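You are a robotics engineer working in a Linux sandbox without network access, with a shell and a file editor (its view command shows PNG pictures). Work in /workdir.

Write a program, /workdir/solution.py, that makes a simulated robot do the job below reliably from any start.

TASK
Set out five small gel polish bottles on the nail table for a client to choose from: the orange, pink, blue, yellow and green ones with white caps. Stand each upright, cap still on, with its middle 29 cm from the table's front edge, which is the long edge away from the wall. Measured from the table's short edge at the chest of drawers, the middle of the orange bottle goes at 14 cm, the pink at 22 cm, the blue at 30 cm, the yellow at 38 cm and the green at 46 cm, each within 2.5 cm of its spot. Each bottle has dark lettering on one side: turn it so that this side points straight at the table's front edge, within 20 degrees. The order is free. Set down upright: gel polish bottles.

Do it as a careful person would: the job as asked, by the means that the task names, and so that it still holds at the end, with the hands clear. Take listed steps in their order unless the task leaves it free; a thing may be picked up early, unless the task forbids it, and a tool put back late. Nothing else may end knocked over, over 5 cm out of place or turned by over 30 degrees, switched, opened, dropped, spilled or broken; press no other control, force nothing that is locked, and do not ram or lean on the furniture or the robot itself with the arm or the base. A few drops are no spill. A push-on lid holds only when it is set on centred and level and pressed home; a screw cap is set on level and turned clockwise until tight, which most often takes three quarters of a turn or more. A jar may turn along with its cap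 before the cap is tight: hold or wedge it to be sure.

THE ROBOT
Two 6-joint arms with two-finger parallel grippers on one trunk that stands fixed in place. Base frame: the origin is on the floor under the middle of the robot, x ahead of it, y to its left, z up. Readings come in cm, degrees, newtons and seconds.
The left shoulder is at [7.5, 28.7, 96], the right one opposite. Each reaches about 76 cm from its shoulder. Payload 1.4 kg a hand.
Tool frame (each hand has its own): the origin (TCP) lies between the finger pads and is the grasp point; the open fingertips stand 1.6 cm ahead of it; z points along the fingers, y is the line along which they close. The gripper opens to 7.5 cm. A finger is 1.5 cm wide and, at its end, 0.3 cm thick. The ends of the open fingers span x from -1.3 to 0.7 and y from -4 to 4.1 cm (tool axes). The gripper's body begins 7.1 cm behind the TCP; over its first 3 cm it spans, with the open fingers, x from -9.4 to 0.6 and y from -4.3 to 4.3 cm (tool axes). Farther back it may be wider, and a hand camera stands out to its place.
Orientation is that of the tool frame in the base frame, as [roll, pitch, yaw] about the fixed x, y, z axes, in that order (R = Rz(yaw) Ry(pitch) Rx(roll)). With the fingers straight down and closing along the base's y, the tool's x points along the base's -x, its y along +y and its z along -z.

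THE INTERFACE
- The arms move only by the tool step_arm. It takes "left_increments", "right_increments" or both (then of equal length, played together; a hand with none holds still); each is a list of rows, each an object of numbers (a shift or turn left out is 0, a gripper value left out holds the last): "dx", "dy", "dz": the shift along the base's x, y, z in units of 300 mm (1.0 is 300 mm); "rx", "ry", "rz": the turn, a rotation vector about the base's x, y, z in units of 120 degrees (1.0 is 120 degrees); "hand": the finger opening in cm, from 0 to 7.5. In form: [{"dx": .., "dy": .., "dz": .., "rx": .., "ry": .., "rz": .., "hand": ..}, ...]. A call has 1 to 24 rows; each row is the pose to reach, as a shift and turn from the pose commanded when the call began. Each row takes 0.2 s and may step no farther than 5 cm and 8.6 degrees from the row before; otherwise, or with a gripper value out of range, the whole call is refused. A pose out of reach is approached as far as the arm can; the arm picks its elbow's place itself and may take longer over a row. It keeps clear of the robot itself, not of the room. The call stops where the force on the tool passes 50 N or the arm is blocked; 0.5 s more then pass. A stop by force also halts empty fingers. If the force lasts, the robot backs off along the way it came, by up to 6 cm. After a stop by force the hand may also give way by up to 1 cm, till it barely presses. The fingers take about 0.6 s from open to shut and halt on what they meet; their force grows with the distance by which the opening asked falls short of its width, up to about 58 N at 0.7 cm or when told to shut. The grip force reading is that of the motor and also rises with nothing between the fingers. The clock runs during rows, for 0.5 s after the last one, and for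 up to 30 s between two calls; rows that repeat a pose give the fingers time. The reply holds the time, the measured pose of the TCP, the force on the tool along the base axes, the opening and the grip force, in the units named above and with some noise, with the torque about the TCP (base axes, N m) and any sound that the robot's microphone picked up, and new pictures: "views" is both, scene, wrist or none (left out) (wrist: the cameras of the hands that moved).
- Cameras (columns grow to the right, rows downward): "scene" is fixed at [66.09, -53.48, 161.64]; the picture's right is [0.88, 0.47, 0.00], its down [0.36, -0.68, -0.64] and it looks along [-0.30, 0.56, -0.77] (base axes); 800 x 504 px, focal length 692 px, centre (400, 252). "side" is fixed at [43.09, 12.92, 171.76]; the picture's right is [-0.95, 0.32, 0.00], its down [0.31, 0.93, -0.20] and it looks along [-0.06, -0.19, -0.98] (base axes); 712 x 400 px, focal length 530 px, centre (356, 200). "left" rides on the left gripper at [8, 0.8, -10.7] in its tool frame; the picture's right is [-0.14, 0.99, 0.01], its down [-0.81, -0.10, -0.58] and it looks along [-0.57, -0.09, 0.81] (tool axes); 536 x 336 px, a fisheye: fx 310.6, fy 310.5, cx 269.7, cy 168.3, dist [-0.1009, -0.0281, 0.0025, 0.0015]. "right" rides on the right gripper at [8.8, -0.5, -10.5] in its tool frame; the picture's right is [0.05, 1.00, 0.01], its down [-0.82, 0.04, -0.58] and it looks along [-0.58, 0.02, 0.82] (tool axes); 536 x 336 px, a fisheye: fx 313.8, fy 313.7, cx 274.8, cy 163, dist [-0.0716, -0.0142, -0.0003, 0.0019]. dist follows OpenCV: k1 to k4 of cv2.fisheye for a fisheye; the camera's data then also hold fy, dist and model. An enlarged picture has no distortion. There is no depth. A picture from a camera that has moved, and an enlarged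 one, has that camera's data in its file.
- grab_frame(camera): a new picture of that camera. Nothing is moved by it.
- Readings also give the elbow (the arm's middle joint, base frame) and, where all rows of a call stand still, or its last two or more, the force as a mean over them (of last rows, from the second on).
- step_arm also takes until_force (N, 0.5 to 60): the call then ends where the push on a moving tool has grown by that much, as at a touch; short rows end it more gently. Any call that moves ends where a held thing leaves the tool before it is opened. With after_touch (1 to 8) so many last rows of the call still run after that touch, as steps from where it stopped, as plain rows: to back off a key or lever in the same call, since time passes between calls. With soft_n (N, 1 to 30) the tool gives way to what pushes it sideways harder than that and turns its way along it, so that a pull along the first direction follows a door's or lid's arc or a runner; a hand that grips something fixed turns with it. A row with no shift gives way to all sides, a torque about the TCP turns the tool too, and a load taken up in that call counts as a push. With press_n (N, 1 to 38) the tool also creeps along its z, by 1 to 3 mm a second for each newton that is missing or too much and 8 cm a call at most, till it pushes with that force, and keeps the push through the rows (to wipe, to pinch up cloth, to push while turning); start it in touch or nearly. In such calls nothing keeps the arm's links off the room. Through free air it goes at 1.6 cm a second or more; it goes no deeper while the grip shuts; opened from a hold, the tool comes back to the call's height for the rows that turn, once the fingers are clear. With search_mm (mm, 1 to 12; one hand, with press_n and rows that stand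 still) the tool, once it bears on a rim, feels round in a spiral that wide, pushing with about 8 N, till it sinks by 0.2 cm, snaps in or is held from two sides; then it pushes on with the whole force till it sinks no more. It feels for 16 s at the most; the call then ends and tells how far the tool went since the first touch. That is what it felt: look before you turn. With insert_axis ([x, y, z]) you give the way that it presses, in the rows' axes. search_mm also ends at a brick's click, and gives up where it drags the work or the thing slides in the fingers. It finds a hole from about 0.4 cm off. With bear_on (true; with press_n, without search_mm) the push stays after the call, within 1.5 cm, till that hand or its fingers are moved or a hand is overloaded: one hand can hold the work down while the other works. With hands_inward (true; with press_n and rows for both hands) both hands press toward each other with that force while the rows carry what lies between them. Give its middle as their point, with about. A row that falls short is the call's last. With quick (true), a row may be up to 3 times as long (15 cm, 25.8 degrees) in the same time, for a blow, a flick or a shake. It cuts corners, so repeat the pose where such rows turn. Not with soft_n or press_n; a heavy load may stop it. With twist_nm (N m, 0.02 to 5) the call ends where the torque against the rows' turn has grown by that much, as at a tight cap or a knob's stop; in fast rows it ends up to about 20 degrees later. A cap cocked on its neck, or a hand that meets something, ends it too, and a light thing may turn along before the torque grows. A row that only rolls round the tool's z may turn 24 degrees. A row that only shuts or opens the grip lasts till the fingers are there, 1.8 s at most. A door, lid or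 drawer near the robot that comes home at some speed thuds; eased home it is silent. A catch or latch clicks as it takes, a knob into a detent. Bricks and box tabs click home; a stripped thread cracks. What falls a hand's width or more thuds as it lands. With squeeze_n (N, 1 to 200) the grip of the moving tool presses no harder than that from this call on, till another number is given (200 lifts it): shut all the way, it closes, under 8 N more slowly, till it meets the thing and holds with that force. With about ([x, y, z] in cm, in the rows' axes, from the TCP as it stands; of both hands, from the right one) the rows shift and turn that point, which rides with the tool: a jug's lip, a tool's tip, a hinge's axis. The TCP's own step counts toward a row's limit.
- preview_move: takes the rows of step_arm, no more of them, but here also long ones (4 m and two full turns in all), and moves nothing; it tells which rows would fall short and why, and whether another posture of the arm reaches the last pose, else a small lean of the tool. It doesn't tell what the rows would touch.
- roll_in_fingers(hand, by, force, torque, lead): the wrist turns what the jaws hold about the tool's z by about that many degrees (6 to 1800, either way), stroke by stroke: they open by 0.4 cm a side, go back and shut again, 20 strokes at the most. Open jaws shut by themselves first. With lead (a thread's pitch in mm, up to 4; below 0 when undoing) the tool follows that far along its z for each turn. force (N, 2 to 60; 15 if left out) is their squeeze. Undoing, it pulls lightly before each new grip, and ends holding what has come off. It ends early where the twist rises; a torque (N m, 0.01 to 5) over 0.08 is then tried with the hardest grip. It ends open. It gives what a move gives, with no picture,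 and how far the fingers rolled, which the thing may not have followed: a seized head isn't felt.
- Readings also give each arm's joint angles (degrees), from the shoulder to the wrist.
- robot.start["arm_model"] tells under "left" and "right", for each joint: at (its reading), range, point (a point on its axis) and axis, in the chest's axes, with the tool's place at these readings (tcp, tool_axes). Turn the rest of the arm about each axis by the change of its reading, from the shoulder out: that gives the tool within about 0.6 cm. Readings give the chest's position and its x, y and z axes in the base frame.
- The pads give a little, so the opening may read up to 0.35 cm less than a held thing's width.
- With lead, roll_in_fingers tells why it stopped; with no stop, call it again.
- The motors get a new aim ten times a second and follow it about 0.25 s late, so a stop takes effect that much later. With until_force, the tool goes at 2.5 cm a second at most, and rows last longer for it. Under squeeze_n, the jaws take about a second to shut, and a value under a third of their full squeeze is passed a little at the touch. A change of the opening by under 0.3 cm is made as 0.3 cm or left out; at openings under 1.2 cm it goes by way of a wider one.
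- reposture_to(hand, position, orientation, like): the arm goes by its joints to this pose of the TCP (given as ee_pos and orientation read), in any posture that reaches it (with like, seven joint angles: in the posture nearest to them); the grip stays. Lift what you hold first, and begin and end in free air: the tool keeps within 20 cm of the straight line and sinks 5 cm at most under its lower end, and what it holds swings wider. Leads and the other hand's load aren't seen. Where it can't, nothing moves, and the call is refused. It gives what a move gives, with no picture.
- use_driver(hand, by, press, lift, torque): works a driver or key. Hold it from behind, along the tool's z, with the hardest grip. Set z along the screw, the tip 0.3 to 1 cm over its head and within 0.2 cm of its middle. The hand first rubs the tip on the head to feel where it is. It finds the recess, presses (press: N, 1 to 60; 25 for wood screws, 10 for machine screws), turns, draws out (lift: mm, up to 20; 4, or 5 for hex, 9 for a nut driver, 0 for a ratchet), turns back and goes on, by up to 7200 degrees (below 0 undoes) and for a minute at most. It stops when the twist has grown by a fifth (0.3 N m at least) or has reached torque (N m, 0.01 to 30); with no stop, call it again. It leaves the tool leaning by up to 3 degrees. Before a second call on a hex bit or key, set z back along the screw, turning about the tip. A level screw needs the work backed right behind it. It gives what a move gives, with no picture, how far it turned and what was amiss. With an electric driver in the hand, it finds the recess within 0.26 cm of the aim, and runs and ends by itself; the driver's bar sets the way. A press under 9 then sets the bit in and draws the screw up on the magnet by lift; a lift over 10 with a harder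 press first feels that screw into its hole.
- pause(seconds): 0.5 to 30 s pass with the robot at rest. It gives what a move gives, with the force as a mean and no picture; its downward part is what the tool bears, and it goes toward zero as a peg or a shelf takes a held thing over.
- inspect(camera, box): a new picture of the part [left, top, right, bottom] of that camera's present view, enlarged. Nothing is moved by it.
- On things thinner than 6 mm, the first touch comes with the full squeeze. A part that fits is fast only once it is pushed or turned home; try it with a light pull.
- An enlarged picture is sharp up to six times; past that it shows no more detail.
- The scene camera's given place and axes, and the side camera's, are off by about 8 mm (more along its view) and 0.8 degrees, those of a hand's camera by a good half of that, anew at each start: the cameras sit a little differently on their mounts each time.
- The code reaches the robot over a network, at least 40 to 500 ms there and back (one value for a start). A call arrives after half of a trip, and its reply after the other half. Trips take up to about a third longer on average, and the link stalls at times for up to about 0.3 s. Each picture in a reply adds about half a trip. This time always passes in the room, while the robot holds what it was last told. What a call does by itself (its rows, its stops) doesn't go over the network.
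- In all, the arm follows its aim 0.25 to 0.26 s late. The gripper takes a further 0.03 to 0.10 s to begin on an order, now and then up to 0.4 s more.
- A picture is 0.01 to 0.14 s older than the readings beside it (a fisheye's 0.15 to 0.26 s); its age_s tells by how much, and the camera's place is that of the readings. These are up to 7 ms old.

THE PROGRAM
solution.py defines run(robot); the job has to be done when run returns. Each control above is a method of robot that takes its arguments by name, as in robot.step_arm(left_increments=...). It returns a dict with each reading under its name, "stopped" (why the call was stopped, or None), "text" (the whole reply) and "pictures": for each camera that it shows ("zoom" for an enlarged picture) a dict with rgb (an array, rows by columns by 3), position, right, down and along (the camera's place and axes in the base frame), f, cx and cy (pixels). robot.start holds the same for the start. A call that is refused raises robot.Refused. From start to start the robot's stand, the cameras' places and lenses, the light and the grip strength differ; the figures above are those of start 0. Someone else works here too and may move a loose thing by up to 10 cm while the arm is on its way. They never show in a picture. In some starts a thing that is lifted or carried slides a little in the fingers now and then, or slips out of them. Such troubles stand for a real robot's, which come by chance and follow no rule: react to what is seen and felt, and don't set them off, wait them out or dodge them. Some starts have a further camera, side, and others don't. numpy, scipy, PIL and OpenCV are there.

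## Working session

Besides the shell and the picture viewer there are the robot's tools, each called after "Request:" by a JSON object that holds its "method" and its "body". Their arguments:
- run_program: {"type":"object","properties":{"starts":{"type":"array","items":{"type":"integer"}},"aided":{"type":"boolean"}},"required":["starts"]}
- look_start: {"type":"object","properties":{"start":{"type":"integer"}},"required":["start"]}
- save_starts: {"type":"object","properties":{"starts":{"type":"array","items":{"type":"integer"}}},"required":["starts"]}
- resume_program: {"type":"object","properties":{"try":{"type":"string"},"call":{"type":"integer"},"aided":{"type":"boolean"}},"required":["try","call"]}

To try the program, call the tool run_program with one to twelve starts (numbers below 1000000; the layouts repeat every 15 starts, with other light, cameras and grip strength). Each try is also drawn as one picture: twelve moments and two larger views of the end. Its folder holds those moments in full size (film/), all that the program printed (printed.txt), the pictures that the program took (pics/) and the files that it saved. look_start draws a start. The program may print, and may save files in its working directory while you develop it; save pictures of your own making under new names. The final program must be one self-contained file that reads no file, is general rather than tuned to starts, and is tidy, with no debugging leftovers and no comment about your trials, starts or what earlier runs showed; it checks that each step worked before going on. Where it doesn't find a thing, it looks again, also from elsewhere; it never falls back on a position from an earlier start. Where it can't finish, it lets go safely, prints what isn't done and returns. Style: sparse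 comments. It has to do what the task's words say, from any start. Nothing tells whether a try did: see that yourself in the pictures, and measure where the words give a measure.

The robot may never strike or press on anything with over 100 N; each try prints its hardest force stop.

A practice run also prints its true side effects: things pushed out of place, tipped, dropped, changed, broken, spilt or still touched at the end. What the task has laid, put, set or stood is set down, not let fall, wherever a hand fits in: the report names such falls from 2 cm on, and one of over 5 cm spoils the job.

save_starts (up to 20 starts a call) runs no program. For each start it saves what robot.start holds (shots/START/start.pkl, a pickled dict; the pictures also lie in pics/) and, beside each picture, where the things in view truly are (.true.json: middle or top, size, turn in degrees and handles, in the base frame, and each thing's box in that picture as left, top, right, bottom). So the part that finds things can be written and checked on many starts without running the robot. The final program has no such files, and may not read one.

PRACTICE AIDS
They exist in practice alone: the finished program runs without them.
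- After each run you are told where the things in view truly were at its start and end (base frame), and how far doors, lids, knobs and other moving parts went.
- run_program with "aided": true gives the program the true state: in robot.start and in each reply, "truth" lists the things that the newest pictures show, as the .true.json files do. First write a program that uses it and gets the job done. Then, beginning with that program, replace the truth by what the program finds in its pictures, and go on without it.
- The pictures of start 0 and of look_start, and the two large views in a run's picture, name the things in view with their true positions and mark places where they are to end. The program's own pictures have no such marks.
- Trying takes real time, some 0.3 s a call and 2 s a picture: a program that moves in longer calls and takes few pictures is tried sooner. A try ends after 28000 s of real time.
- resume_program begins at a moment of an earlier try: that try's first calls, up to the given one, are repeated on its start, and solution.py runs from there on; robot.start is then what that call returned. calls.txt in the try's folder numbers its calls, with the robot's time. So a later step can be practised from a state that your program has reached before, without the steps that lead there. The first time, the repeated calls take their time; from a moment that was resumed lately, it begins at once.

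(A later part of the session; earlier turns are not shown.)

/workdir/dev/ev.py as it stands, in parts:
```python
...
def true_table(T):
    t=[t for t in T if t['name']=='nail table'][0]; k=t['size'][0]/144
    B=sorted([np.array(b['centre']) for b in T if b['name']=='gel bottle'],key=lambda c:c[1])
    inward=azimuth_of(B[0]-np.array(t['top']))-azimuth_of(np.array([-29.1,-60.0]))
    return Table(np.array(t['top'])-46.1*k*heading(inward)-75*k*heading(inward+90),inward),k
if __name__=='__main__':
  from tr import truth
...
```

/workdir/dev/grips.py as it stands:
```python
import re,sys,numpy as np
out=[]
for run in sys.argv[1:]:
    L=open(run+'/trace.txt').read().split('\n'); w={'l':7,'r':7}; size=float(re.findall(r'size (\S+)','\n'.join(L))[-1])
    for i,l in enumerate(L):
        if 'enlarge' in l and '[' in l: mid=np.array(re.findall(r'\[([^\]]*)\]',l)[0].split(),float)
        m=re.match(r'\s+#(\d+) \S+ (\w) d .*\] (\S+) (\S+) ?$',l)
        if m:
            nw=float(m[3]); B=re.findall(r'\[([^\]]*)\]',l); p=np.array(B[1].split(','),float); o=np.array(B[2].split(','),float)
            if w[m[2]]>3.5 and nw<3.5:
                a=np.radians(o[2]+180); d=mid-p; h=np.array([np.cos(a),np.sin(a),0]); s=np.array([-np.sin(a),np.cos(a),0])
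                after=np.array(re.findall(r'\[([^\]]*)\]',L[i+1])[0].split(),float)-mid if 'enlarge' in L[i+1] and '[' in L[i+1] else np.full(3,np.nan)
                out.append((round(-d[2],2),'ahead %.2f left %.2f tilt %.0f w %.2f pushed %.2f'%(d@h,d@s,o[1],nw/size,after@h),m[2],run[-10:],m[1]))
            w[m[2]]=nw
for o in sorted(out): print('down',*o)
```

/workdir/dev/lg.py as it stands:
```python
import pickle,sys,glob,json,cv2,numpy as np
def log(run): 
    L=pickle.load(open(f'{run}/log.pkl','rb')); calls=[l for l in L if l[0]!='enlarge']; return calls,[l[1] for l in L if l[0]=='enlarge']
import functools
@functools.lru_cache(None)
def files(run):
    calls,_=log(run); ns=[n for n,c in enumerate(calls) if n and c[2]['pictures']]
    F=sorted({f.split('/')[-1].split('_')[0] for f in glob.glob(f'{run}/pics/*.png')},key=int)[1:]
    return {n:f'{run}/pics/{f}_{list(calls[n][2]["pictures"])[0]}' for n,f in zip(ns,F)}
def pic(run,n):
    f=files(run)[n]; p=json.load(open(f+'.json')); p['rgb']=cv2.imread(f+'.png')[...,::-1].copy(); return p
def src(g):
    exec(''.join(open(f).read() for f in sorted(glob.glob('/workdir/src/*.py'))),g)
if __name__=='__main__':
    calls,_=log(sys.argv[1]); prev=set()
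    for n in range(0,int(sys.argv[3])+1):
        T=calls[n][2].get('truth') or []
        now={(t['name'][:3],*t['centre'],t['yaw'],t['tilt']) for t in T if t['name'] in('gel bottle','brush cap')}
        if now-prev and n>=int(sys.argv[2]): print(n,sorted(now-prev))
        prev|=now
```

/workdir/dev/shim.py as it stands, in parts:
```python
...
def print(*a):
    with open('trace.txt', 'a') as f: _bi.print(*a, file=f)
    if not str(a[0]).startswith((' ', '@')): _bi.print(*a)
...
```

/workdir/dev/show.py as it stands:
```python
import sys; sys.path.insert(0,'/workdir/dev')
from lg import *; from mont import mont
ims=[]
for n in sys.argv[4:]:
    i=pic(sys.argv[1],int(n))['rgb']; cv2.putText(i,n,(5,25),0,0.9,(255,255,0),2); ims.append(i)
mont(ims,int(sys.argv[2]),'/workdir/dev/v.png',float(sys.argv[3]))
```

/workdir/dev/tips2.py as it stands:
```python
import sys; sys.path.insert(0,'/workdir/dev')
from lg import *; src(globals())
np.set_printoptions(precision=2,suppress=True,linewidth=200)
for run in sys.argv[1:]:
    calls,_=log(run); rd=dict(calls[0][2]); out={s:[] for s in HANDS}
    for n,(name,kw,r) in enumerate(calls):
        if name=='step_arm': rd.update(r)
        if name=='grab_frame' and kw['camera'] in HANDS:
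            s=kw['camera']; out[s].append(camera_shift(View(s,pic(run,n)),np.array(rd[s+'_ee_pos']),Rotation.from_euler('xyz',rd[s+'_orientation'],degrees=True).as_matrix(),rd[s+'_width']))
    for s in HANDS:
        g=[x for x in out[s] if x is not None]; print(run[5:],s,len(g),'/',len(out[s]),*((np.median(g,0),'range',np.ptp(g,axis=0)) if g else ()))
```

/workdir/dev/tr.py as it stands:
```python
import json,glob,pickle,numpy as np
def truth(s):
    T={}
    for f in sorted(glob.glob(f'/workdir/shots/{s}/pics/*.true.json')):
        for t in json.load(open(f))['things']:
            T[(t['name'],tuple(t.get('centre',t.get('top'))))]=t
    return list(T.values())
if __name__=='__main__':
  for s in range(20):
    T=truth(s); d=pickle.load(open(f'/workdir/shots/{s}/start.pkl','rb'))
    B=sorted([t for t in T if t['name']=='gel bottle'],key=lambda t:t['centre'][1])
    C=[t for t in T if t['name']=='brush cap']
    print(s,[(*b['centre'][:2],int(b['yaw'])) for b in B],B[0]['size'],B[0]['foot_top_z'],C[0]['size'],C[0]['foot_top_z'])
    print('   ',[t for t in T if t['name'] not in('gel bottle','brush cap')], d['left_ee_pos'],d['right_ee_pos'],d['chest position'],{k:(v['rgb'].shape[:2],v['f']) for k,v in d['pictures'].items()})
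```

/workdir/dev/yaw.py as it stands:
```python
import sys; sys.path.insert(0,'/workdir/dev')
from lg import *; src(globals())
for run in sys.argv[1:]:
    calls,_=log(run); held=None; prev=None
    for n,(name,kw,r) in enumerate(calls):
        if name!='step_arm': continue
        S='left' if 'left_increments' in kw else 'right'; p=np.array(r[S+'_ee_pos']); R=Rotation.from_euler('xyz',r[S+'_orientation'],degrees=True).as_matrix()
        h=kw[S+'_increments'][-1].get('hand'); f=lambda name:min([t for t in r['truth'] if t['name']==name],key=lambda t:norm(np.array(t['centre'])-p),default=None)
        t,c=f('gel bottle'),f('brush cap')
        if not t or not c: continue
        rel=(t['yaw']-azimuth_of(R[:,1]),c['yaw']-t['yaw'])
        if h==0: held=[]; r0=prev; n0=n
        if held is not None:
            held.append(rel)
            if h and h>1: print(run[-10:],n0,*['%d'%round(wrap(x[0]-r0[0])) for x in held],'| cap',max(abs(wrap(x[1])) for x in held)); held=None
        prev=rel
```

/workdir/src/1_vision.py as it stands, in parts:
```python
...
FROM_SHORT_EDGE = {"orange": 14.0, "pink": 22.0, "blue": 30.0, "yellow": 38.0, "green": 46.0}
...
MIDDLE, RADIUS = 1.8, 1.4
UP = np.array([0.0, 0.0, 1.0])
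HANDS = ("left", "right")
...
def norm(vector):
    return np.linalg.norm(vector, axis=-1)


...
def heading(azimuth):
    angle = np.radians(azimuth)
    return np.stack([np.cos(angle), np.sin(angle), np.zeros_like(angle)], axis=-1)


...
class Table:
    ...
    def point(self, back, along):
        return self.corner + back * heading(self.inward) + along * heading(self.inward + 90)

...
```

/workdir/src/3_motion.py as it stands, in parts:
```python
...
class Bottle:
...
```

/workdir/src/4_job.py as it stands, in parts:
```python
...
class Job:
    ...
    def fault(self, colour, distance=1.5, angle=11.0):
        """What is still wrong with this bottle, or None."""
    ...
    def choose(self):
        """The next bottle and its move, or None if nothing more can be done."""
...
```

Request:
{"method": "run_program", "body": {"starts": [2,8,9,10,11,12,13,14], "aided": true}}

```text
start 2: the program ran to its end; ended at 277 s after 217 calls; force stops 0; side effects: none; picture: runs/013_start2/film.png
truly, at the start (base frame, cm): gel bottle middle [37.0, -13.1, 78.9], turned -34.0 degrees; nail table top [69.9, 44.9, 76.7], turned -94.0 degrees; gel bottle middle [35.6, -5.0, 78.9], turned -164.0 degrees; gel bottle middle [38.1, 2.9, 78.9], turned -149.0 degrees; gel bottle middle [36.6, 11.0, 78.9], turned -144.0 degrees; gel bottle middle [39.1, 18.9, 78.9], turned -44.0 degrees; brush cap middle [37.0, -13.1, 80.5], turned -34.0 degrees; brush cap middle [36.6, 11.0, 80.5], turned -144.0 degrees; brush cap middle [35.6, -5.0, 80.5], turned -164.0 degrees; brush cap middle [39.1, 18.9, 80.5], turned -44.0 degrees; brush cap middle [38.1, 2.9, 80.5], turned -149.0 degrees; brush cap middle [40.9, 29.8, 80.5], turned 86.0 degrees; gel bottle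 middle [40.9, 29.8, 78.9], turned 86.0 degrees; worn emery board middle [58.9, 22.4, 76.9], turned -6.0 degrees; thirty second key middle [64.5, 8.7, 85.4], slid to -0.0 (shut 0.0, open 0.2); sixty second key middle [64.3, 4.7, 85.4], slid to -0.0 (shut 0.0, open 0.2)
truly, at the end (base frame, cm): gel bottle middle [49.1, -14.5, 78.9], turned -93.0 degrees; nail table top [69.9, 44.9, 76.7], turned -94.0 degrees; gel bottle middle [49.3, -6.5, 78.9], turned -93.0 degrees; gel bottle middle [50.3, 0.5, 78.9], turned -92.0 degrees; gel bottle middle [51.0, 8.8, 78.9], turned -92.0 degrees; gel bottle middle [51.0, 16.9, 78.9], turned -93.0 degrees; brush cap middle [40.9, 29.8, 80.5], turned 86.0 degrees; gel bottle middle [40.9, 29.8, 78.9], turned 86.0 degrees; brush cap middle [49.1, -14.5, 80.5], turned -93.0 degrees; brush cap middle [51.0, 16.9, 80.5], turned -93.0 degrees; brush cap middle [51.0, 8.8, 80.5], turned -92.0 degrees; brush cap middle [49.3, -6.5, 80.5], turned -93.0 degrees; brush cap middle [50.3, 0.5, 80.5], turned -92.0 degrees; worn emery board middle [58.9, 22.4, 76.9], turned -6.0 degrees; wax picker pencil middle [59.6, 25.2, 77.0], turned -3.0 degrees; rhinestone wheel cover middle [60.7, 38.4, 77.8], turned to 141.5 degrees (shut 0.0, open 360.0)
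truly, parts that move: thirty second key slides from 0 (shut) to 2 (open) mm: -0 at the start, -0 to -0 on the way, -0 at the end; sixty second key slides from 0 (shut) to 2 (open) mm: -0 at the start, -0 to -0 on the way, -0 at the end; ninety second key slides from 0 (shut) to 2 (open) mm: -0 at the start, -0 to -0 on the way, -0 at the end; rhinestone wheel cover turns from 0 (shut) to 360 (open) degrees: 141.5 at the start, 141.5 to 141.5 on the way, 141.5 at the end; curing lamp drawer slides from 0 (shut) to 100 (open) mm: 0 at the start, 0 to 0 on the way, 0 at the end
The yellow bottle slid in the fingers and is set down.
All five bottles stand on their spots with the lettering to the front.

start 8: the program ran to its end; ended at 259 s after 189 calls; force stops 0; side effects: none; picture: runs/013_start8/film.png
truly, at the start (base frame, cm): gel bottle middle [36.7, -17.5, 78.4], turned -35.0 degrees; nail table top [70.8, 39.7, 76.2], turned -95.0 degrees; gel bottle middle [35.4, -9.4, 78.4], turned -165.0 degrees; gel bottle middle [38.1, -1.6, 78.4], turned -150.0 degrees; gel bottle middle [36.8, 6.6, 78.4], turned -145.0 degrees; gel bottle middle [39.5, 14.4, 78.4], turned -45.0 degrees; brush cap middle [36.8, 6.6, 80.0], turned -145.0 degrees; brush cap middle [36.7, -17.5, 80.0], turned -35.0 degrees; brush cap middle [35.4, -9.4, 80.0], turned -165.0 degrees; brush cap middle [38.1, -1.6, 80.0], turned -150.0 degrees; brush cap middle [39.5, 14.4, 80.0], turned -45.0 degrees; brush cap middle [41.5, 25.2, 80.0], turned 85.0 degrees; gel bottle middle [41.5, 25.2, 78.4], turned 85.0 degrees; ninety second key middle [63.9, -4.4, 84.9], slid to -0.0 (shut 0.0, open 0.2); thirty second key middle [64.6, 3.6, 84.9], slid to -0.0 (shut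 0.0, open 0.2); sixty second key middle [64.3, -0.4, 84.9], slid to -0.0 (shut 0.0, open 0.2)
truly, at the end (base frame, cm): gel bottle middle [48.1, -19.8, 78.4], turned -94.0 degrees; nail table top [70.8, 39.7, 76.2], turned -95.0 degrees; gel bottle middle [49.3, -11.8, 78.4], turned -94.0 degrees; gel bottle middle [49.9, -4.0, 78.4], turned -93.0 degrees; gel bottle middle [51.0, 3.8, 78.4], turned -94.0 degrees; gel bottle middle [51.2, 12.4, 78.4], turned -94.0 degrees; brush cap middle [41.5, 25.2, 80.0], turned 85.0 degrees; gel bottle middle [41.5, 25.2, 78.4], turned 85.0 degrees; brush cap middle [48.1, -19.8, 80.0], turned -94.0 degrees; brush cap middle [49.3, -11.8, 80.0], turned -94.0 degrees; brush cap middle [51.2, 12.4, 80.0], turned -94.0 degrees; brush cap middle [49.9, -4.0, 80.0], turned -93.0 degrees; brush cap middle [51.0, 3.8, 80.0], turned -94.0 degrees; worn emery board middle [59.3, 17.4, 76.4], turned -7.0 degrees; wax picker pencil middle [60.1, 20.3, 76.6], turned -4.0 degrees; rhinestone wheel cover middle [61.5, 33.6, 77.3], turned to 193.6 degrees (shut 0.0, open 360.0)
truly, parts that move: ninety second key slides from 0 (shut) to 2 (open) mm: -0 at the start, -0 to -0 on the way, -0 at the end; thirty second key slides from 0 (shut) to 2 (open) mm: -0 at the start, -0 to -0 on the way, -0 at the end; sixty second key slides from 0 (shut) to 2 (open) mm: -0 at the start, -0 to -0 on the way, -0 at the end; rhinestone wheel cover turns from 0 (shut) to 360 (open) degrees: 193.6 at the start, 193.6 to 193.6 on the way, 193.6 at the end; tweezer arm turns from 0 (shut) to 3 (open) degrees: -0 at the start, -0 to -0 on the way, -0 at the end; curing lamp drawer slides from 0 (shut) to 100 (open) mm: 0 at the start, 0 to 0 on the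 way, 0 at the end
All five bottles stand on their spots with the lettering to the front.

start 9: the program ran to its end; ended at 252 s after 186 calls; force stops 0; side effects: none; picture: runs/013_start9/film.png
truly, at the start (base frame, cm): gel bottle middle [40.6, -11.8, 78.5], turned -24.0 degrees; nail table top [63.6, 50.7, 76.2], turned -84.0 degrees; gel bottle middle [37.8, -4.0, 78.5], turned -154.0 degrees; gel bottle middle [39.0, 4.1, 78.5], turned -139.0 degrees; gel bottle middle [36.3, 11.9, 78.5], turned -134.0 degrees; gel bottle middle [37.5, 20.1, 78.5], turned -34.0 degrees; brush cap middle [37.5, 20.1, 80.0], turned -34.0 degrees; brush cap middle [37.4, 31.1, 80.0], turned 96.0 degrees; brush cap middle [36.3, 11.9, 80.0], turned -134.0 degrees; brush cap middle [40.6, -11.8, 80.0], turned -24.0 degrees; brush cap middle [37.8, -4.0, 80.0], turned -154.0 degrees; gel bottle middle [37.4, 31.1, 78.5], turned 96.0 degrees; brush cap middle [39.0, 4.1, 80.0], turned -139.0 degrees; worn emery board middle [56.4, 26.7, 76.4], turned 4.0 degrees; wax picker pencil middle [56.6, 29.7, 76.6], turned 7.0 degrees; thirty second key middle [64.2, 14.1, 84.9], slid to -0.0 (shut 0.0, open 0.2)
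truly, at the end (base frame, cm): gel bottle middle [52.7, -11.3, 78.5], turned -82.0 degrees; nail table top [63.6, 50.7, 76.2], turned -84.0 degrees; gel bottle middle [52.4, -3.1, 78.5], turned -83.0 degrees; gel bottle middle [51.3, 4.0, 78.5], turned -85.0 degrees; gel bottle middle [50.1, 12.2, 78.5], turned -85.0 degrees; gel bottle middle [50.0, 20.2, 78.5], turned -87.0 degrees; brush cap middle [37.4, 31.1, 80.0], turned 96.0 degrees; gel bottle middle [37.4, 31.1, 78.5], turned 96.0 degrees; brush cap middle [50.0, 20.2, 80.0], turned -87.0 degrees; brush cap middle [50.1, 12.2, 80.0], turned -85.0 degrees; brush cap middle [52.7, -11.3, 80.0], turned -82.0 degrees; brush cap middle [51.3, 4.0, 80.0], turned -85.0 degrees; worn emery board middle [56.4, 26.7, 76.4], turned 4.0 degrees; wax picker pencil middle [56.6, 29.7, 76.6], turned 7.0 degrees; brush cap middle [52.4, -3.1, 80.0], turned -83.0 degrees; rhinestone wheel cover middle [55.7, 42.9, 77.3], turned to 26.9 degrees (shut 0.0, open 360.0)
truly, parts that move: thirty second key slides from 0 (shut) to 2 (open) mm: -0 at the start, -0 to -0 on the way, -0 at the end; rhinestone wheel cover turns from 0 (shut) to 360 (open) degrees: 26.9 at the start, 26.9 to 26.9 on the way, 26.9 at the end; sixty second key slides from 0 (shut) to 2 (open) mm: -0 at the start, -0 to -0 on the way, -0 at the end; ninety second key slides from 0 (shut) to 2 (open) mm: -0 at the start, -0 to -0 on the way, -0 at the end; curing lamp drawer slides from 0 (shut) to 100 (open) mm: 0 at the start, 0 to 0 on the way, 0 at the end
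All five bottles stand on their spots with the lettering to the front.

start 10: the program ran to its end; ended at 237 s after 204 calls; force stops 0; side effects: none; picture: runs/013_start10/film.png
truly, at the start (base frame, cm): gel bottle middle [43.7, -19.1, 78.1], turned -30.0 degrees; nail table top [72.3, 41.1, 75.9], turned -90.0 degrees; gel bottle middle [41.6, -11.1, 78.1], turned -160.0 degrees; gel bottle middle [43.6, -3.1, 78.1], turned -145.0 degrees; gel bottle middle [41.5, 4.9, 78.1], turned -140.0 degrees; gel bottle middle [43.4, 12.9, 78.1], turned -40.0 degrees; brush cap middle [43.4, 12.9, 79.7], turned -40.0 degrees; brush cap middle [41.5, 4.9, 79.7], turned -140.0 degrees; brush cap middle [44.4, 23.9, 79.7], turned 90.0 degrees; brush cap middle [43.6, -3.1, 79.7], turned -145.0 degrees; gel bottle middle [44.4, 23.9, 78.1], turned 90.0 degrees; brush cap middle [41.6, -11.1, 79.7], turned -160.0 degrees; brush cap middle [43.7, -19.1, 79.7], turned -30.0 degrees; worn emery board middle [62.9, 17.9, 76.1], turned -2.0 degrees; wax picker pencil middle [63.4, 20.8, 76.2], turned 1.0 degrees; thirty second key middle [69.5, 4.6, 84.6], slid to -0.0 (shut 0.0, open 0.2)
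truly, at the end (base frame, cm): gel bottle middle [55.3, -20.3, 78.1], turned -87.0 degrees; nail table top [72.3, 41.1, 75.9], turned -90.0 degrees; gel bottle middle [56.4, -12.3, 78.1], turned -87.0 degrees; gel bottle middle [56.5, -4.3, 78.1], turned -87.0 degrees; gel bottle middle [56.0, 3.0, 78.1], turned -89.0 degrees; gel bottle middle [55.3, 11.5, 78.1], turned -90.0 degrees; brush cap middle [44.4, 23.9, 79.7], turned 90.0 degrees; gel bottle middle [44.4, 23.9, 78.1], turned 90.0 degrees; brush cap middle [55.3, -20.3, 79.7], turned -87.0 degrees; brush cap middle [55.3, 11.5, 79.7], turned -90.0 degrees; brush cap middle [56.4, -12.3, 79.7], turned -87.0 degrees; brush cap middle [56.5, -4.3, 79.7], turned -87.0 degrees; brush cap middle [56.0, 3.0, 79.7], turned -89.0 degrees
truly, parts that move: thirty second key slides from 0 (shut) to 2 (open) mm: -0 at the start, -0 to -0 on the way, -0 at the end; rhinestone wheel cover turns from 0 (shut) to 360 (open) degrees: 354 at the start, 354 to 354 on the way, 354 at the end; tweezer arm turns from 0 (shut) to 3 (open) degrees: -0 at the start, -0 to -0 on the way, -0 at the end; sixty second key slides from 0 (shut) to 2 (open) mm: -0 at the start, -0 to -0 on the way, -0 at the end; ninety second key slides from 0 (shut) to 2 (open) mm: -0 at the start, -0 to -0 on the way, -0 at the end; curing lamp drawer slides from 0 (shut) to 100 (open) mm: 0 at the start, 0 to 0 on the way, 0 at the end
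All five bottles stand on their spots with the lettering to the front.

start 11: the program ran to its end; ended at 220 s after 187 calls; force stops 0; side effects: none; picture: runs/013_start11/film.png
truly, at the start (base frame, cm): gel bottle middle [41.3, -10.1, 78.6], turned -26.0 degrees; nail table top [65.8, 51.9, 76.3], turned -86.0 degrees; gel bottle middle [38.7, -2.2, 78.6], turned -156.0 degrees; gel bottle middle [40.1, 5.9, 78.6], turned -141.0 degrees; gel bottle middle [37.5, 13.7, 78.6], turned -136.0 degrees; gel bottle middle [38.9, 21.9, 78.6], turned -36.0 degrees; brush cap middle [37.5, 13.7, 80.1], turned -136.0 degrees; brush cap middle [38.9, 21.9, 80.1], turned -36.0 degrees; brush cap middle [40.1, 5.9, 80.1], turned -141.0 degrees; brush cap middle [39.1, 32.9, 80.1], turned 94.0 degrees; gel bottle middle [39.1, 32.9, 78.6], turned 94.0 degrees; brush cap middle [38.7, -2.2, 80.1], turned -156.0 degrees; brush cap middle [41.3, -10.1, 80.1], turned -26.0 degrees; worn emery board middle [58.0, 28.1, 76.5], turned 2.0 degrees; thirty second key middle [65.5, 15.3, 85.0], slid to -0.0 (shut 0.0, open 0.2); sixty second key middle [65.8, 11.3, 85.0], slid to -0.0 (shut 0.0, open 0.2)
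truly, at the end (base frame, cm): gel bottle middle [53.4, -10.0, 78.6], turned -85.0 degrees; nail table top [65.8, 51.9, 76.3], turned -86.0 degrees; gel bottle middle [53.5, -2.1, 78.6], turned -86.0 degrees; gel bottle middle [52.4, 5.3, 78.6], turned -83.0 degrees; gel bottle middle [51.8, 13.2, 78.6], turned -83.0 degrees; gel bottle middle [50.9, 21.4, 78.6], turned -84.0 degrees; brush cap middle [39.1, 32.9, 80.1], turned 94.0 degrees; gel bottle middle [39.1, 32.9, 78.6], turned 94.0 degrees; brush cap middle [50.9, 21.4, 80.1], turned -84.0 degrees; brush cap middle [51.8, 13.2, 80.1], turned -83.0 degrees; brush cap middle [53.4, -10.0, 80.1], turned -85.0 degrees; brush cap middle [52.4, 5.3, 80.1], turned -83.0 degrees; worn emery board middle [58.0, 28.1, 76.5], turned 2.0 degrees; wax picker pencil middle [58.3, 31.0, 76.7], turned 5.0 degrees; brush cap middle [53.5, -2.1, 80.1], turned -86.0 degrees; rhinestone wheel cover middle [57.6, 44.2, 77.4], turned to 152.6 degrees (shut 0.0, open 360.0)
truly, parts that move: thirty second key slides from 0 (shut) to 2 (open) mm: -0 at the start, -0 to -0 on the way, -0 at the end; sixty second key slides from 0 (shut) to 2 (open) mm: -0 at the start, -0 to -0 on the way, -0 at the end; rhinestone wheel cover turns from 0 (shut) to 360 (open) degrees: 152.6 at the start, 152.6 to 152.6 on the way, 152.6 at the end; ninety second key slides from 0 (shut) to 2 (open) mm: -0 at the start, -0 to -0 on the way, -0 at the end; tweezer arm turns from 0 (shut) to 3 (open) degrees: -0 at the start, -0 to -0 on the way, -0 at the end; curing lamp drawer slides from 0 (shut) to 100 (open) mm: 0 at the start, 0 to 0 on the way, 0 at the end
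All five bottles stand on their spots with the lettering to the front.

start 12: the program ran to its end; ended at 252 s after 187 calls; force stops 0; side effects: none; picture: runs/013_start12/film.png
truly, at the start (base frame, cm): gel bottle middle [41.2, -13.9, 78.0], turned -35.0 degrees; nail table top [75.3, 43.4, 75.8], turned -95.0 degrees; gel bottle middle [39.9, -5.8, 78.0], turned -165.0 degrees; gel bottle middle [42.6, 2.0, 78.0], turned -150.0 degrees; gel bottle middle [41.3, 10.2, 78.0], turned -145.0 degrees; gel bottle middle [44.0, 18.0, 78.0], turned -45.0 degrees; brush cap middle [41.2, -13.9, 79.6], turned -35.0 degrees; brush cap middle [39.9, -5.8, 79.6], turned -165.0 degrees; brush cap middle [41.3, 10.2, 79.6], turned -145.0 degrees; brush cap middle [44.0, 18.0, 79.6], turned -45.0 degrees; brush cap middle [42.6, 2.0, 79.6], turned -150.0 degrees; brush cap middle [45.9, 28.9, 79.6], turned 85.0 degrees; gel bottle middle [45.9, 28.9, 78.0], turned 85.0 degrees; wax picker pencil middle [62.5, 24.4, 76.1], turned -4.0 degrees; worn emery board middle [63.8, 21.1, 76.0], turned -7.0 degrees; ninety second key middle [68.4, -0.7, 84.5], slid to -0.0 (shut 0.0, open 0.2)
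truly, at the end (base frame, cm): gel bottle middle [53.2, -15.8, 78.0], turned -95.0 degrees; nail table top [75.3, 43.4, 75.8], turned -95.0 degrees; gel bottle middle [54.4, -7.9, 78.0], turned -95.0 degrees; gel bottle middle [55.0, -0.3, 78.0], turned -93.0 degrees; gel bottle middle [55.7, 7.7, 78.0], turned -93.0 degrees; gel bottle middle [56.0, 15.9, 78.0], turned -94.0 degrees; brush cap middle [45.9, 28.9, 79.6], turned 85.0 degrees; gel bottle middle [45.9, 28.9, 78.0], turned 85.0 degrees; brush cap middle [53.2, -15.8, 79.6], turned -95.0 degrees; brush cap middle [56.0, 15.9, 79.6], turned -94.0 degrees; brush cap middle [54.4, -7.9, 79.6], turned -95.0 degrees; brush cap middle [55.7, 7.7, 79.6], turned -93.0 degrees; brush cap middle [55.0, -0.3, 79.6], turned -93.0 degrees
truly, parts that move: ninety second key slides from 0 (shut) to 2 (open) mm: -0 at the start, -0 to -0 on the way, -0 at the end; sixty second key slides from 0 (shut) to 2 (open) mm: -0 at the start, -0 to -0 on the way, -0 at the end; thirty second key slides from 0 (shut) to 2 (open) mm: -0 at the start, -0 to -0 on the way, -0 at the end; tweezer arm turns from 0 (shut) to 3 (open) degrees: -0 at the start, -0 to -0 on the way, -0 at the end; curing lamp drawer slides from 0 (shut) to 100 (open) mm: 0 at the start, 0 to 0 on the way, 0 at the end
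All five bottles stand on their spots with the lettering to the front.

start 13: the program ran to its end; ended at 188 s after 186 calls; force stops 0; side effects: none; picture: runs/013_start13/film.png
truly, at the start (base frame, cm): gel bottle middle [40.8, -8.3, 77.3], turned -26.0 degrees; nail table top [64.8, 52.6, 75.1], turned -86.0 degrees; gel bottle middle [38.3, -0.6, 77.3], turned -156.0 degrees; gel bottle middle [39.7, 7.4, 77.3], turned -141.0 degrees; gel bottle middle [37.1, 15.0, 77.3], turned -136.0 degrees; gel bottle middle [38.5, 23.0, 77.3], turned -36.0 degrees; brush cap middle [38.5, 23.0, 78.8], turned -36.0 degrees; brush cap middle [37.1, 15.0, 78.8], turned -136.0 degrees; brush cap middle [38.6, 33.9, 78.8], turned 94.0 degrees; gel bottle middle [38.6, 33.9, 77.3], turned 94.0 degrees; brush cap middle [39.7, 7.4, 78.8], turned -141.0 degrees; brush cap middle [38.3, -0.6, 78.8], turned -156.0 degrees; worn emery board middle [57.2, 29.2, 75.3], turned 2.0 degrees; wax picker pencil middle [57.5, 32.1, 75.5], turned 5.0 degrees; thirty second key middle [64.6, 16.6, 83.6], slid to -0.0 (shut 0.0, open 0.1); brush cap middle [40.8, -8.3, 78.8], turned -26.0 degrees
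truly, at the end (base frame, cm): gel bottle middle [52.9, -7.8, 77.3], turned -83.0 degrees; nail table top [64.8, 52.6, 75.1], turned -86.0 degrees; gel bottle middle [52.8, 0.5, 77.3], turned -85.0 degrees; gel bottle middle [51.7, 7.7, 77.3], turned -87.0 degrees; gel bottle middle [51.5, 15.7, 77.3], turned -86.0 degrees; gel bottle middle [50.9, 24.0, 77.3], turned -88.0 degrees; brush cap middle [38.6, 33.9, 78.8], turned 94.0 degrees; gel bottle middle [38.6, 33.9, 77.3], turned 94.0 degrees; brush cap middle [50.9, 24.0, 78.8], turned -88.0 degrees; brush cap middle [51.5, 15.7, 78.8], turned -86.0 degrees; brush cap middle [51.7, 7.7, 78.8], turned -87.0 degrees; brush cap middle [52.9, -7.8, 78.8], turned -83.0 degrees; worn emery board middle [57.2, 29.2, 75.3], turned 2.0 degrees; wax picker pencil middle [57.5, 32.1, 75.5], turned 5.0 degrees; brush cap middle [52.8, 0.5, 78.8], turned -85.0 degrees; thirty second key middle [64.6, 16.6, 83.6], slid to -0.0 (shut 0.0, open 0.1)
truly, parts that move: thirty second key slides from 0 (shut) to 1 (open) mm: -0 at the start, -0 to -0 on the way, -0 at the end; rhinestone wheel cover turns from 0 (shut) to 360 (open) degrees: 119.3 at the start, 119.3 to 119.3 on the way, 119.3 at the end; sixty second key slides from 0 (shut) to 1 (open) mm: -0 at the start, -0 to -0 on the way, -0 at the end; ninety second key slides from 0 (shut) to 1 (open) mm: -0 at the start, -0 to -0 on the way, -0 at the end; curing lamp drawer slides from 0 (shut) to 98 (open) mm: 0 at the start, 0 to 0 on the way, 0 at the end; tweezer arm turns from 0 (shut) to 3 (open) degrees: -0 at the start, -0 to -0 on the way, -0 at the end
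All five bottles stand on their spots with the lettering to the front.

start 14: the program ran to its end; ended at 212 s after 196 calls; force stops 0; side effects: none; picture: runs/013_start14/film.png
truly, at the start (base frame, cm): gel bottle middle [42.4, -13.9, 79.2], turned -35.0 degrees; nail table top [76.1, 43.6, 77.0], turned -95.0 degrees; gel bottle middle [41.0, -5.7, 79.2], turned -165.0 degrees; gel bottle middle [43.7, 2.1, 79.2], turned -150.0 degrees; gel bottle middle [42.3, 10.2, 79.2], turned -145.0 degrees; gel bottle middle [45.0, 18.0, 79.2], turned -45.0 degrees; brush cap middle [42.3, 10.2, 80.8], turned -145.0 degrees; brush cap middle [45.0, 18.0, 80.8], turned -45.0 degrees; brush cap middle [43.7, 2.1, 80.8], turned -150.0 degrees; brush cap middle [41.0, -5.7, 80.8], turned -165.0 degrees; brush cap middle [46.8, 28.9, 80.8], turned 85.0 degrees; gel bottle middle [46.8, 28.9, 79.2], turned 85.0 degrees; brush cap middle [42.4, -13.9, 80.8], turned -35.0 degrees; worn emery board middle [64.8, 21.3, 77.2], turned -7.0 degrees; thirty second key middle [70.2, 7.5, 85.7], slid to -0.0 (shut 0.0, open 0.2); sixty second key middle [69.9, 3.5, 85.7], slid to -0.0 (shut 0.0, open 0.2)
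truly, at the end (base frame, cm): gel bottle middle [53.6, -15.3, 79.2], turned -103.0 degrees; nail table top [76.1, 43.6, 77.0], turned -95.0 degrees; gel bottle middle [54.8, -7.7, 79.2], turned -93.0 degrees; gel bottle middle [55.9, -0.5, 79.2], turned -92.0 degrees; gel bottle middle [56.2, 7.5, 79.2], turned -93.0 degrees; gel bottle middle [57.0, 15.9, 79.2], turned -93.0 degrees; brush cap middle [46.8, 28.9, 80.8], turned 85.0 degrees; gel bottle middle [46.8, 28.9, 79.2], turned 85.0 degrees; brush cap middle [53.6, -15.3, 80.8], turned -103.0 degrees; brush cap middle [57.0, 15.9, 80.8], turned -93.0 degrees; brush cap middle [54.8, -7.7, 80.8], turned -93.0 degrees; brush cap middle [56.2, 7.5, 80.8], turned -93.0 degrees; brush cap middle [55.9, -0.5, 80.8], turned -92.0 degrees
truly, parts that move: thirty second key slides from 0 (shut) to 2 (open) mm: -0 at the start, -0 to -0 on the way, -0 at the end; sixty second key slides from 0 (shut) to 2 (open) mm: -0 at the start, -0 to -0 on the way, -0 at the end; tweezer arm turns from 0 (shut) to 3 (open) degrees: -0 at the start, -0 to -0 on the way, -0 at the end; ninety second key slides from 0 (shut) to 2 (open) mm: -0 at the start, -0 to -0 on the way, -0 at the end; curing lamp drawer slides from 0 (shut) to 100 (open) mm: 0 at the start, 0 to 0 on the way, 0 at the end
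All five bottles stand on their spots with the lettering to the front.
```

```bash
cd /workdir; python3 dev/ev.py runs/012_* runs/013_*
```

```text
012_start3 t 248.2 moves 5 k 1.000 ['size 1.012'] 0.1,0.5/1 0.6,-0.2/0 0.5,-0.3/1 0.6,-0.2/1 0.3,-0.2/0
013_start10 t 236.1 moves 5 k 1.000 ['size 1.022'] -0.4,-0.3/3 0.8,-0.3/3 0.9,-0.3/3 0.5,-1.0/1 -0.1,-0.5/0
013_start11 t 218.7 moves 5 k 1.000 ['size 1.015'] 0.1,0.2/1 0.8,0.1/0 0.2,-0.5/3 0.2,-0.5/3 -0.1,-0.3/2
013_start12 t 249.4 moves 5 k 1.000 ['size 1.016'] 0.1,0.1/0 0.6,0.1/0 0.6,-0.3/2 0.6,-0.2/2 0.2,-0.0/1
013_start13 t 187.7 moves 5 k 0.983 ['size 1.000'] -0.1,0.4/3 0.4,0.7/1 -0.1,-0.0/-1 0.3,-0.0/0 0.3,0.3/-2
013_start14 t 210.8 moves 5 k 1.000 ['size 1.024'] -0.7,0.5/-8 -0.1,0.2/2 0.4,-0.5/3 0.1,-0.6/2 0.2,-0.1/2
013_start2 t 274.8 moves 6 k 1.000 ['size 1.016'] 0.2,0.4/1 -0.1,0.4/1 0.4,-0.6/2 0.6,-0.2/2 0.0,-0.2/1
      The yellow bottle slid in the fingers and is set down.
013_start8 t 256.9 moves 5 k 1.000 ['size 1.015'] -0.4,-0.2/1 0.1,-0.2/1 0.0,-0.3/2 0.5,-0.5/1 -0.1,0.1/1
013_start9 t 249.4 moves 5 k 1.000 ['size 1.017'] 0.1,0.4/2 0.6,0.6/1 0.2,-0.3/-1 -0.1,0.0/-1 0.6,-0.0/-3
```

```bash
cd /workdir; cp -r src dev/src_v3; python3 dev/yaw.py runs/013_start14 | head -5; cat > dev/plansim.py <<'E'
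import sys,time; sys.path.insert(0,'/workdir/dev')
import os; os.environ['OMP_NUM_THREADS']='1'
from lg import *; src(globals())
from ev import true_table
from tr import truth
np.set_printoptions(precision=1,suppress=True,linewidth=200)
START={'orange':(17,15,60),'pink':(15,23,-70),'blue':(17,31,-55),'yellow':(15,39,-50),'green':(17,47,50),'purple':(18,58,180)}
class A:
    def can_follow(s,r): return True
class S:
    def shows_bare(s,p): return np.ones(len(p),bool)
def one(a):
    mode,seed=a; rng=np.random.default_rng(seed); t,_=true_table(truth(seed%15)); tb=Table(t.corner,t.inward)
    j=Job.__new__(Job); j.table=tb; j.height=tb.corner[2]; j.sizes=[]; j.attempts=dict.fromkeys(FROM_SHORT_EDGE,0); j.arms={s:A() for s in HANDS}; j.sightings=[S()]
    st={c:np.array(v,float) for c,v in START.items()}; five=list(FROM_SHORT_EDGE); c0=five[rng.integers(5)]
    if mode=='perm':
        P=[st[c] for c in five]
        for c,i in zip(five,rng.permutation(5)): st[c]=P[i].copy(); st[c][2]=rng.uniform(-180,180)
    else:
        for c in five:
            if c!=c0 and rng.random()<0.3: st[c]=np.array([29,FROM_SHORT_EDGE[c],0.])
        while True:
            p=st[c0][:2]+rng.uniform(3,10)*heading(rng.uniform(0,360))[:2]
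            if min(norm(p-v[:2]) for c,v in st.items() if c!=c0)>(3.5 if mode!='lie' else 6.5): break
        st[c0][:2]=p; st[c0][2]+=rng.uniform(-30,30)
    j.bottles={c:Bottle(tb.point(*v[:2])+MIDDLE*UP,UP,tb.inward+180+v[2],True) for c,v in st.items()}
    if mode=='lie': az=rng.uniform(-180,180); st[c0][2]=az; j.bottles[c0]=Bottle(tb.point(*p)+RADIUS*UP,heading(az))
    n=0; T=0
    while n<30:
        t0=time.process_time(); ch=j.choose(); T=max(T,time.process_time()-t0)
        if not ch: break
        c,m=ch; j.attempts[c]+=1; r=m.result; n+=1
        j.bottles[c]=replace(r,exact=True,facing=rng.uniform(-180,180) if r.facing is None else r.facing) if r.upright else r
    bad=[c for c in five if j.fault(c)]
    return seed,n,T,bad,c0,st[c0],round(min(norm(j.bottles[c0].middle-b.middle) for c,b in j.bottles.items() if c!=c0),1),j.bottles[c0].middle
if __name__=='__main__':
  from multiprocessing import Pool
  with Pool() as P:
    for mode in sys.argv[2:]:
        R=P.map(one,[(mode,s) for s in range(int(sys.argv[1]))]); print(mode,'moves',np.bincount([r[1] for r in R]),'max plan time %.1f'%max(r[2] for r in R),'failed',sum(bool(r[3]) for r in R))
        for r in [r for r in R if r[3]][:8]: print('  ',r[0],r[1],*r[3:])
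E
nproc; time python3 dev/plansim.py 90 move perm lie
```

```text
13_start14 32 0 0 0 0 1 1 1 1 1 1 1 1 1 1 | cap 0.0
13_start14 68 -7 -7 -7 -6 -7 -7 -6 -7 -7 -7 -7 -7 -7 -7 -8 | cap 0.0
13_start14 103 0 0 0 -1 -1 0 -1 -1 0 -1 -1 -1 -1 | cap 0.0
13_start14 139 3 3 3 3 3 3 2 2 2 3 3 3 4 | cap 1.0
13_start14 173 0 0 0 0 0 0 -1 0 0 0 0 0 0 0 | cap 0.0
2
move moves [ 0  0  4 28 40 18] max plan time 1.0 failed 0
perm moves [ 0  0  0  0  0 43 17 17  9  4] max plan time 6.3 failed 0
lie moves [ 0  0  1  7 11 36 25  7  2  0  0  0  0  0  0  0  1] max plan time 5.4 failed 7
   2 2 ['green'] green [16.5 50.3 22.4] 7.8 [38.7 22.2 78.1]
   22 16 ['green'] yellow [23.4 41.8 38.7] 8.0 [56.5  4.9 77.2]
   27 3 ['orange'] orange [ 25.5  15.5 -74.5] 7.4 [ 49.7 -14.1  77.2]
   50 3 ['yellow'] yellow [ 21.9  42.  -35.2] 8.2 [43.8 13.9 78.1]
   61 4 ['blue'] blue [  27.    30.9 -110.8] 7.4 [56.5  2.1 75.6]
   68 4 ['blue'] blue [22.4 36.7 40.4] 6.8 [43.9  3.6 77.6]
   86 3 ['green'] green [ 25.3  44.8 -34.5] 7.8 [47.3 20.3 77.7]
real	5m48.281s
user	10m32.438s
sys	0m13.992s
```

```bash
cd /workdir; grep -n -B8 -A4 "#68 " runs/013_start14/trace.txt | cut -c1-140; python3 dev/grips.py runs/012_* runs/013_* | awk '{d[NR]=$2; print}' | awk 'NR<=4 || $12>0.15 || $12<-0.15 || $10<1.56'; grep -h -B2 "in_hand" runs/013_*/trace.txt | grep enlarge | awk '{print $(NF-1)}' | sort | uniq -c | tr '\n' ' '; grep -h camera_shift runs/013_start14/trace.txt
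```

```text
71-   #60 59.1 r d [ 0.16  0.31 -3.91] [41.85, -15.11, 88.11] [-179.5, 25.6, -119.7] F [0.2, -0.8, 2.0] 4.61 0.0 
72-@62 camera_shift: right 4.61 [-0.3   0.11 -0.02] (0.0s)
73-@63 enlarge: right orange [ 42.58 -13.01  78.62] off [ 0.1   0.51 -0.07] misfit 0.029 1.00 (0.0s)
74-@63 read_lettering: -124 56 rel -10 (0.0s)
75-   #64 61.9 r d [ 0.5   1.71 -5.3 ] [42.54, -13.11, 82.99] [179.8, 25.6, -119.5] F [-0.5, -0.8, 1.9] 4.61 0.0 
76-   #65 63.2 r d [-0.19 -0.29 -0.18] [42.27, -13.41, 82.59] [179.8, 24.8, -120.0] F [0.1, 0.3, 0.9] 4.61 0.0 
77-@66 camera_shift: right 4.61 None (0.0s)
78-@67 enlarge: right orange [ 42.45 -13.09  78.63] off [-0.13 -0.08  0.01] misfit 0.019 1.00 (0.0s)
79:   #68 67.4 r d [0. 0. 0.] [42.23, -13.47, 82.53] [179.9, 24.4, -120.2] F [-1.0, -1.4, 1.3] 1.62 16.1 
80-@69 enlarge: right orange [ 42.61 -12.76  78.54] off [ 0.16  0.33 -0.09] misfit 0.056 1.00 (0.0s)
81-@69 read_lettering: -132 58 rel -17 (0.0s)
82-@69 in_hand: [0.67 0.08 4.41] [-0.61  0.04 -0.79] (0.0s)
83-   #70 68.9 r d [0.   0.   1.69] [41.52, -13.8, 82.88] [178.4, 22.8, -120.8] F [-0.1, -0.6, -2.8] 1.62 16.2 
down 3.79 ahead 0.51 left -0.35 tilt 25 w 1.63 pushed 0.20 r 13_start10 65
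down 3.8 ahead 0.32 left 0.18 tilt 45 w 1.60 pushed 0.03 l 012_start3 163
down 3.83 ahead 0.52 left 0.07 tilt 35 w 1.59 pushed -0.04 l 13_start10 143
down 3.83 ahead 0.64 left 0.21 tilt 25 w 1.60 pushed 0.06 l 013_start9 89
down 3.9 ahead 0.44 left 0.00 tilt 24 w 1.58 pushed 0.37 r 13_start14 68
down 4.07 ahead 0.42 left 0.14 tilt 40 w 1.60 pushed -0.26 l 13_start14 173
      1 0.64       1 0.67       3 0.71       2 0.72       3 0.74       4 0.75       5 0.76       4 0.78       8 0.79       3 0.81       3 0.82       1 0.83       3 0.85       3 0.86       2 0.88       4 0.89       3 0.90       1 0.92       1 0.93       4 0.94       5 0.96       2 0.97      18 1.00 @0 camera_shift: left 7.51 [-0.57  0.23  0.94] (0.0s)
@0 camera_shift: right 7.51 None (0.0s)
@21 camera_shift: left 4.61 None (0.0s)
@26 camera_shift: left 4.61 [-0.62  0.2   0.94] (0.0s)
@30 camera_shift: left 4.61 None (0.0s)
@49 camera_shift: left 4.63 None (0.0s)
@62 camera_shift: right 4.61 [-0.3   0.11 -0.02] (0.0s)
@66 camera_shift: right 4.61 None (0.0s)
@86 camera_shift: right 4.63 [-0.2   0.15 -0.18] (0.0s)
@98 camera_shift: left 4.63 None (0.0s)
@101 camera_shift: left 4.63 None (0.0s)
@119 camera_shift: left 4.63 None (0.0s)
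@131 camera_shift: right 4.63 [-0.19  0.12 -0.15] (0.0s)
@166 camera_shift: left 4.63 [-0.61  0.23  0.91] (0.0s)
```

```bash
cd /workdir && python3 dev/an.py v runs/013_start2 runs/013_start14 runs/013_start10 runs/013_start13 | cut -c1-130; python3 dev/tips2.py runs/012_* runs/013_* | cut -c1-90; python3 dev/show.py runs/013_start14 3 0.9 21 30 49 66 98 101
```

```text
3_start2 27 l h 0.0 0.2 1.4 1.6 1.3 1.3 1.5 1.3 0.6 0.4 0.0 0.0 0.0 | w 1.62 | tilt 2 jump [ 0.   -0.02  0.  ]
3_start2 62 l h 0.0 0.1 1.4 0.0 0.0 0.0 | w 1.62 1.46 1.44 | tilt 2 jump [ 0.03 -0.05  0.07]
3_start2 94 r h 0.0 0.5 1.2 1.3 1.4 1.3 1.3 1.0 0.6 0.2 0.0 0.0 0.0 | w 1.63 | tilt 3 jump [0.04 0.06 0.08]
3_start2 127 l h 0.0 0.2 1.1 1.7 1.3 1.3 1.3 0.9 0.8 0.3 0.0 0.0 0.0 | w 1.63 | tilt 1 jump [ 0.02 -0.02  0.07]
3_start2 162 r h 0.0 1.0 1.3 1.2 1.4 1.2 1.0 1.1 1.1 0.6 0.5 -0.1 -0.1 -0.1 | w 1.63 | tilt 4 jump [-0.05 -0.05 -0.23]
3_start2 194 l h 0.0 0.2 1.2 1.5 1.4 1.2 1.4 1.1 0.6 0.3 0.0 0.0 0.0 | w 1.62 | tilt 2 jump [-0.2   0.09 -0.28]
_start14 32 l h 0.0 1.0 1.6 1.7 1.4 1.4 1.4 1.2 0.5 0.2 0.0 0.0 -0.1 | w 1.64 | tilt 3 jump [-0.27  0.1  -0.24]
_start14 68 r h 0.0 0.2 1.8 1.9 1.6 1.7 1.7 1.4 0.8 0.5 0.2 -0.1 -0.1 -0.1 | w 1.62 | tilt 2 jump [0.   0.04 0.08]
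_start14 103 l h 0.0 0.0 1.3 1.5 1.4 1.3 1.4 1.0 0.4 0.0 0.0 -0.1 | w 1.64 | tilt 3 jump [-0.05 -0.01 -0.16]
_start14 139 r h 0.0 1.1 1.5 1.7 1.3 1.4 1.4 0.8 0.6 0.0 0.0 0.0 | w 1.64 | tilt 3 jump [-0.03  0.07  0.04]
_start14 173 l h 0.0 0.0 1.1 1.7 1.5 1.2 1.2 0.4 0.2 0.1 -0.1 -0.1 -0.1 | w 1.64 | tilt 4 jump [-0.25  0.21 -0.26]
_start10 30 l h 0.0 0.7 1.2 1.7 1.2 0.9 0.9 0.3 0.3 0.0 0.0 0.0 | w 1.67 1.63 | tilt 3 jump [-0.04  0.03 -0.04]
_start10 65 r h 0.0 0.1 1.5 1.8 1.6 1.5 1.4 1.0 0.9 0.5 0.3 0.0 0.0 0.0 | w 1.67 1.63 | tilt 2 jump [-0.19 -0.02 -0.23]
_start10 103 r h 0.0 0.9 1.5 1.8 1.5 1.6 1.5 1.0 1.0 0.6 0.2 0.0 0.0 0.0 | w 1.6 | tilt 2 jump [-0.06 -0.05 -0.29]
_start10 143 l h 0.0 0.3 1.4 1.6 1.1 1.3 1.3 0.7 0.6 0.2 0.0 0.0 0.0 | w 1.63 | tilt 4 jump [0.04 0.02 0.06]
_start10 181 r h 0.0 0.6 1.3 1.3 2.2 1.3 1.5 1.1 0.7 0.3 0.0 0.0 0.0 | w 1.63 | tilt 2 jump [0.   0.02 0.  ]
_start13 24 l h 0.0 0.3 1.2 1.4 1.4 1.4 1.2 1.4 1.3 1.0 0.5 0.1 0.0 0.0 0.0 | w 1.58 | tilt 2 jump [ 0.01 -0.05  0.08]
_start13 57 l h 0.0 0.5 1.5 1.4 1.3 1.4 1.4 1.1 0.8 0.2 0.0 0.0 0.0 | w 1.58 | tilt 2 jump [-0.11  0.1  -0.37]
_start13 94 r h 0.0 0.0 1.3 1.5 1.3 1.3 1.2 1.0 0.5 0.3 0.0 0.0 0.0 | w 1.62 1.58 | tilt 3 jump [0.08 0.05 0.01]
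_start13 126 l h 0.0 0.0 1.4 1.5 1.5 1.3 1.4 1.2 0.4 0.1 0.0 0.0 0.0 | w 1.58 | tilt 2 jump [0.06 0.04 0.06]
_start13 163 r h 0.0 1.2 1.2 1.3 1.5 1.2 1.0 1.2 1.0 0.3 0.0 0.0 0.0 | w 1.62 | tilt 5 jump [-0.23 -0.13 -0.52]
21 pick(fwd,left,up) place(..) change(xyz) release
median [ 0.29 -0.17 -3.45  0.29 -0.13 -3.48  0.06  0.05  0.03  0.    0.   -0.1 ]
std [0.54 0.45 0.39 0.23 0.48 0.59 0.25 0.44 0.4  0.05 0.07 0.05]
012_start3 left 4 / 8 [ 0.12  0.08 -0.24] range [0.27 0.04 0.46]
012_start3 right 7 / 9 [-0.22 -0.05  0.67] range [0.08 0.05 0.06]
013_start10 left 7 / 13 [0.06 0.23 0.33] range [0.06 0.03 0.05]
013_start10 right 8 / 9 [-0.99  0.43  1.03] range [0.11 0.03 0.13]
013_start11 left 8 / 11 [-0.01  0.12  0.04] range [0.07 0.05 0.1 ]
013_start11 right 9 / 9 [ 0.06  0.39 -0.03] range [0.08 0.05 0.18]
013_start12 left 6 / 11 [0.23 0.15 0.53] range [0.15 0.03 0.15]
013_start12 right 8 / 9 [-0.34  0.13  0.17] range [0.14 0.09 0.11]
013_start13 left 5 / 8 [ 0.51 -0.05 -0.87] range [0.03 0.05 0.07]
013_start13 right 9 / 9 [ 0.29  0.24 -0.67] range [0.07 0.03 0.14]
013_start14 left 8 / 14 [-0.61  0.23  0.94] range [0.06 0.05 0.09]
013_start14 right 9 / 10 [-0.19  0.13 -0.17] range [0.15 0.11 0.26]
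013_start2 left 9 / 11 [-0.52  0.26  0.4 ] range [0.15 0.06 0.2 ]
013_start2 right 9 / 11 [-0.13 -0.22  0.06] range [0.06 0.04 0.07]
013_start8 left 2 / 11 [-0.04  0.15  0.31] range [0.01 0.02 0.04]
013_start8 right 7 / 8 [-0.01  0.53  0.46] range [0.12 0.04 0.16]
013_start9 left 8 / 8 [-0.28  0.41 -0.02] range [0.07 0.06 0.07]
013_start9 right 5 / 10 [-0.4   0.02  0.8 ] range [0.06 0.07 0.07]
```

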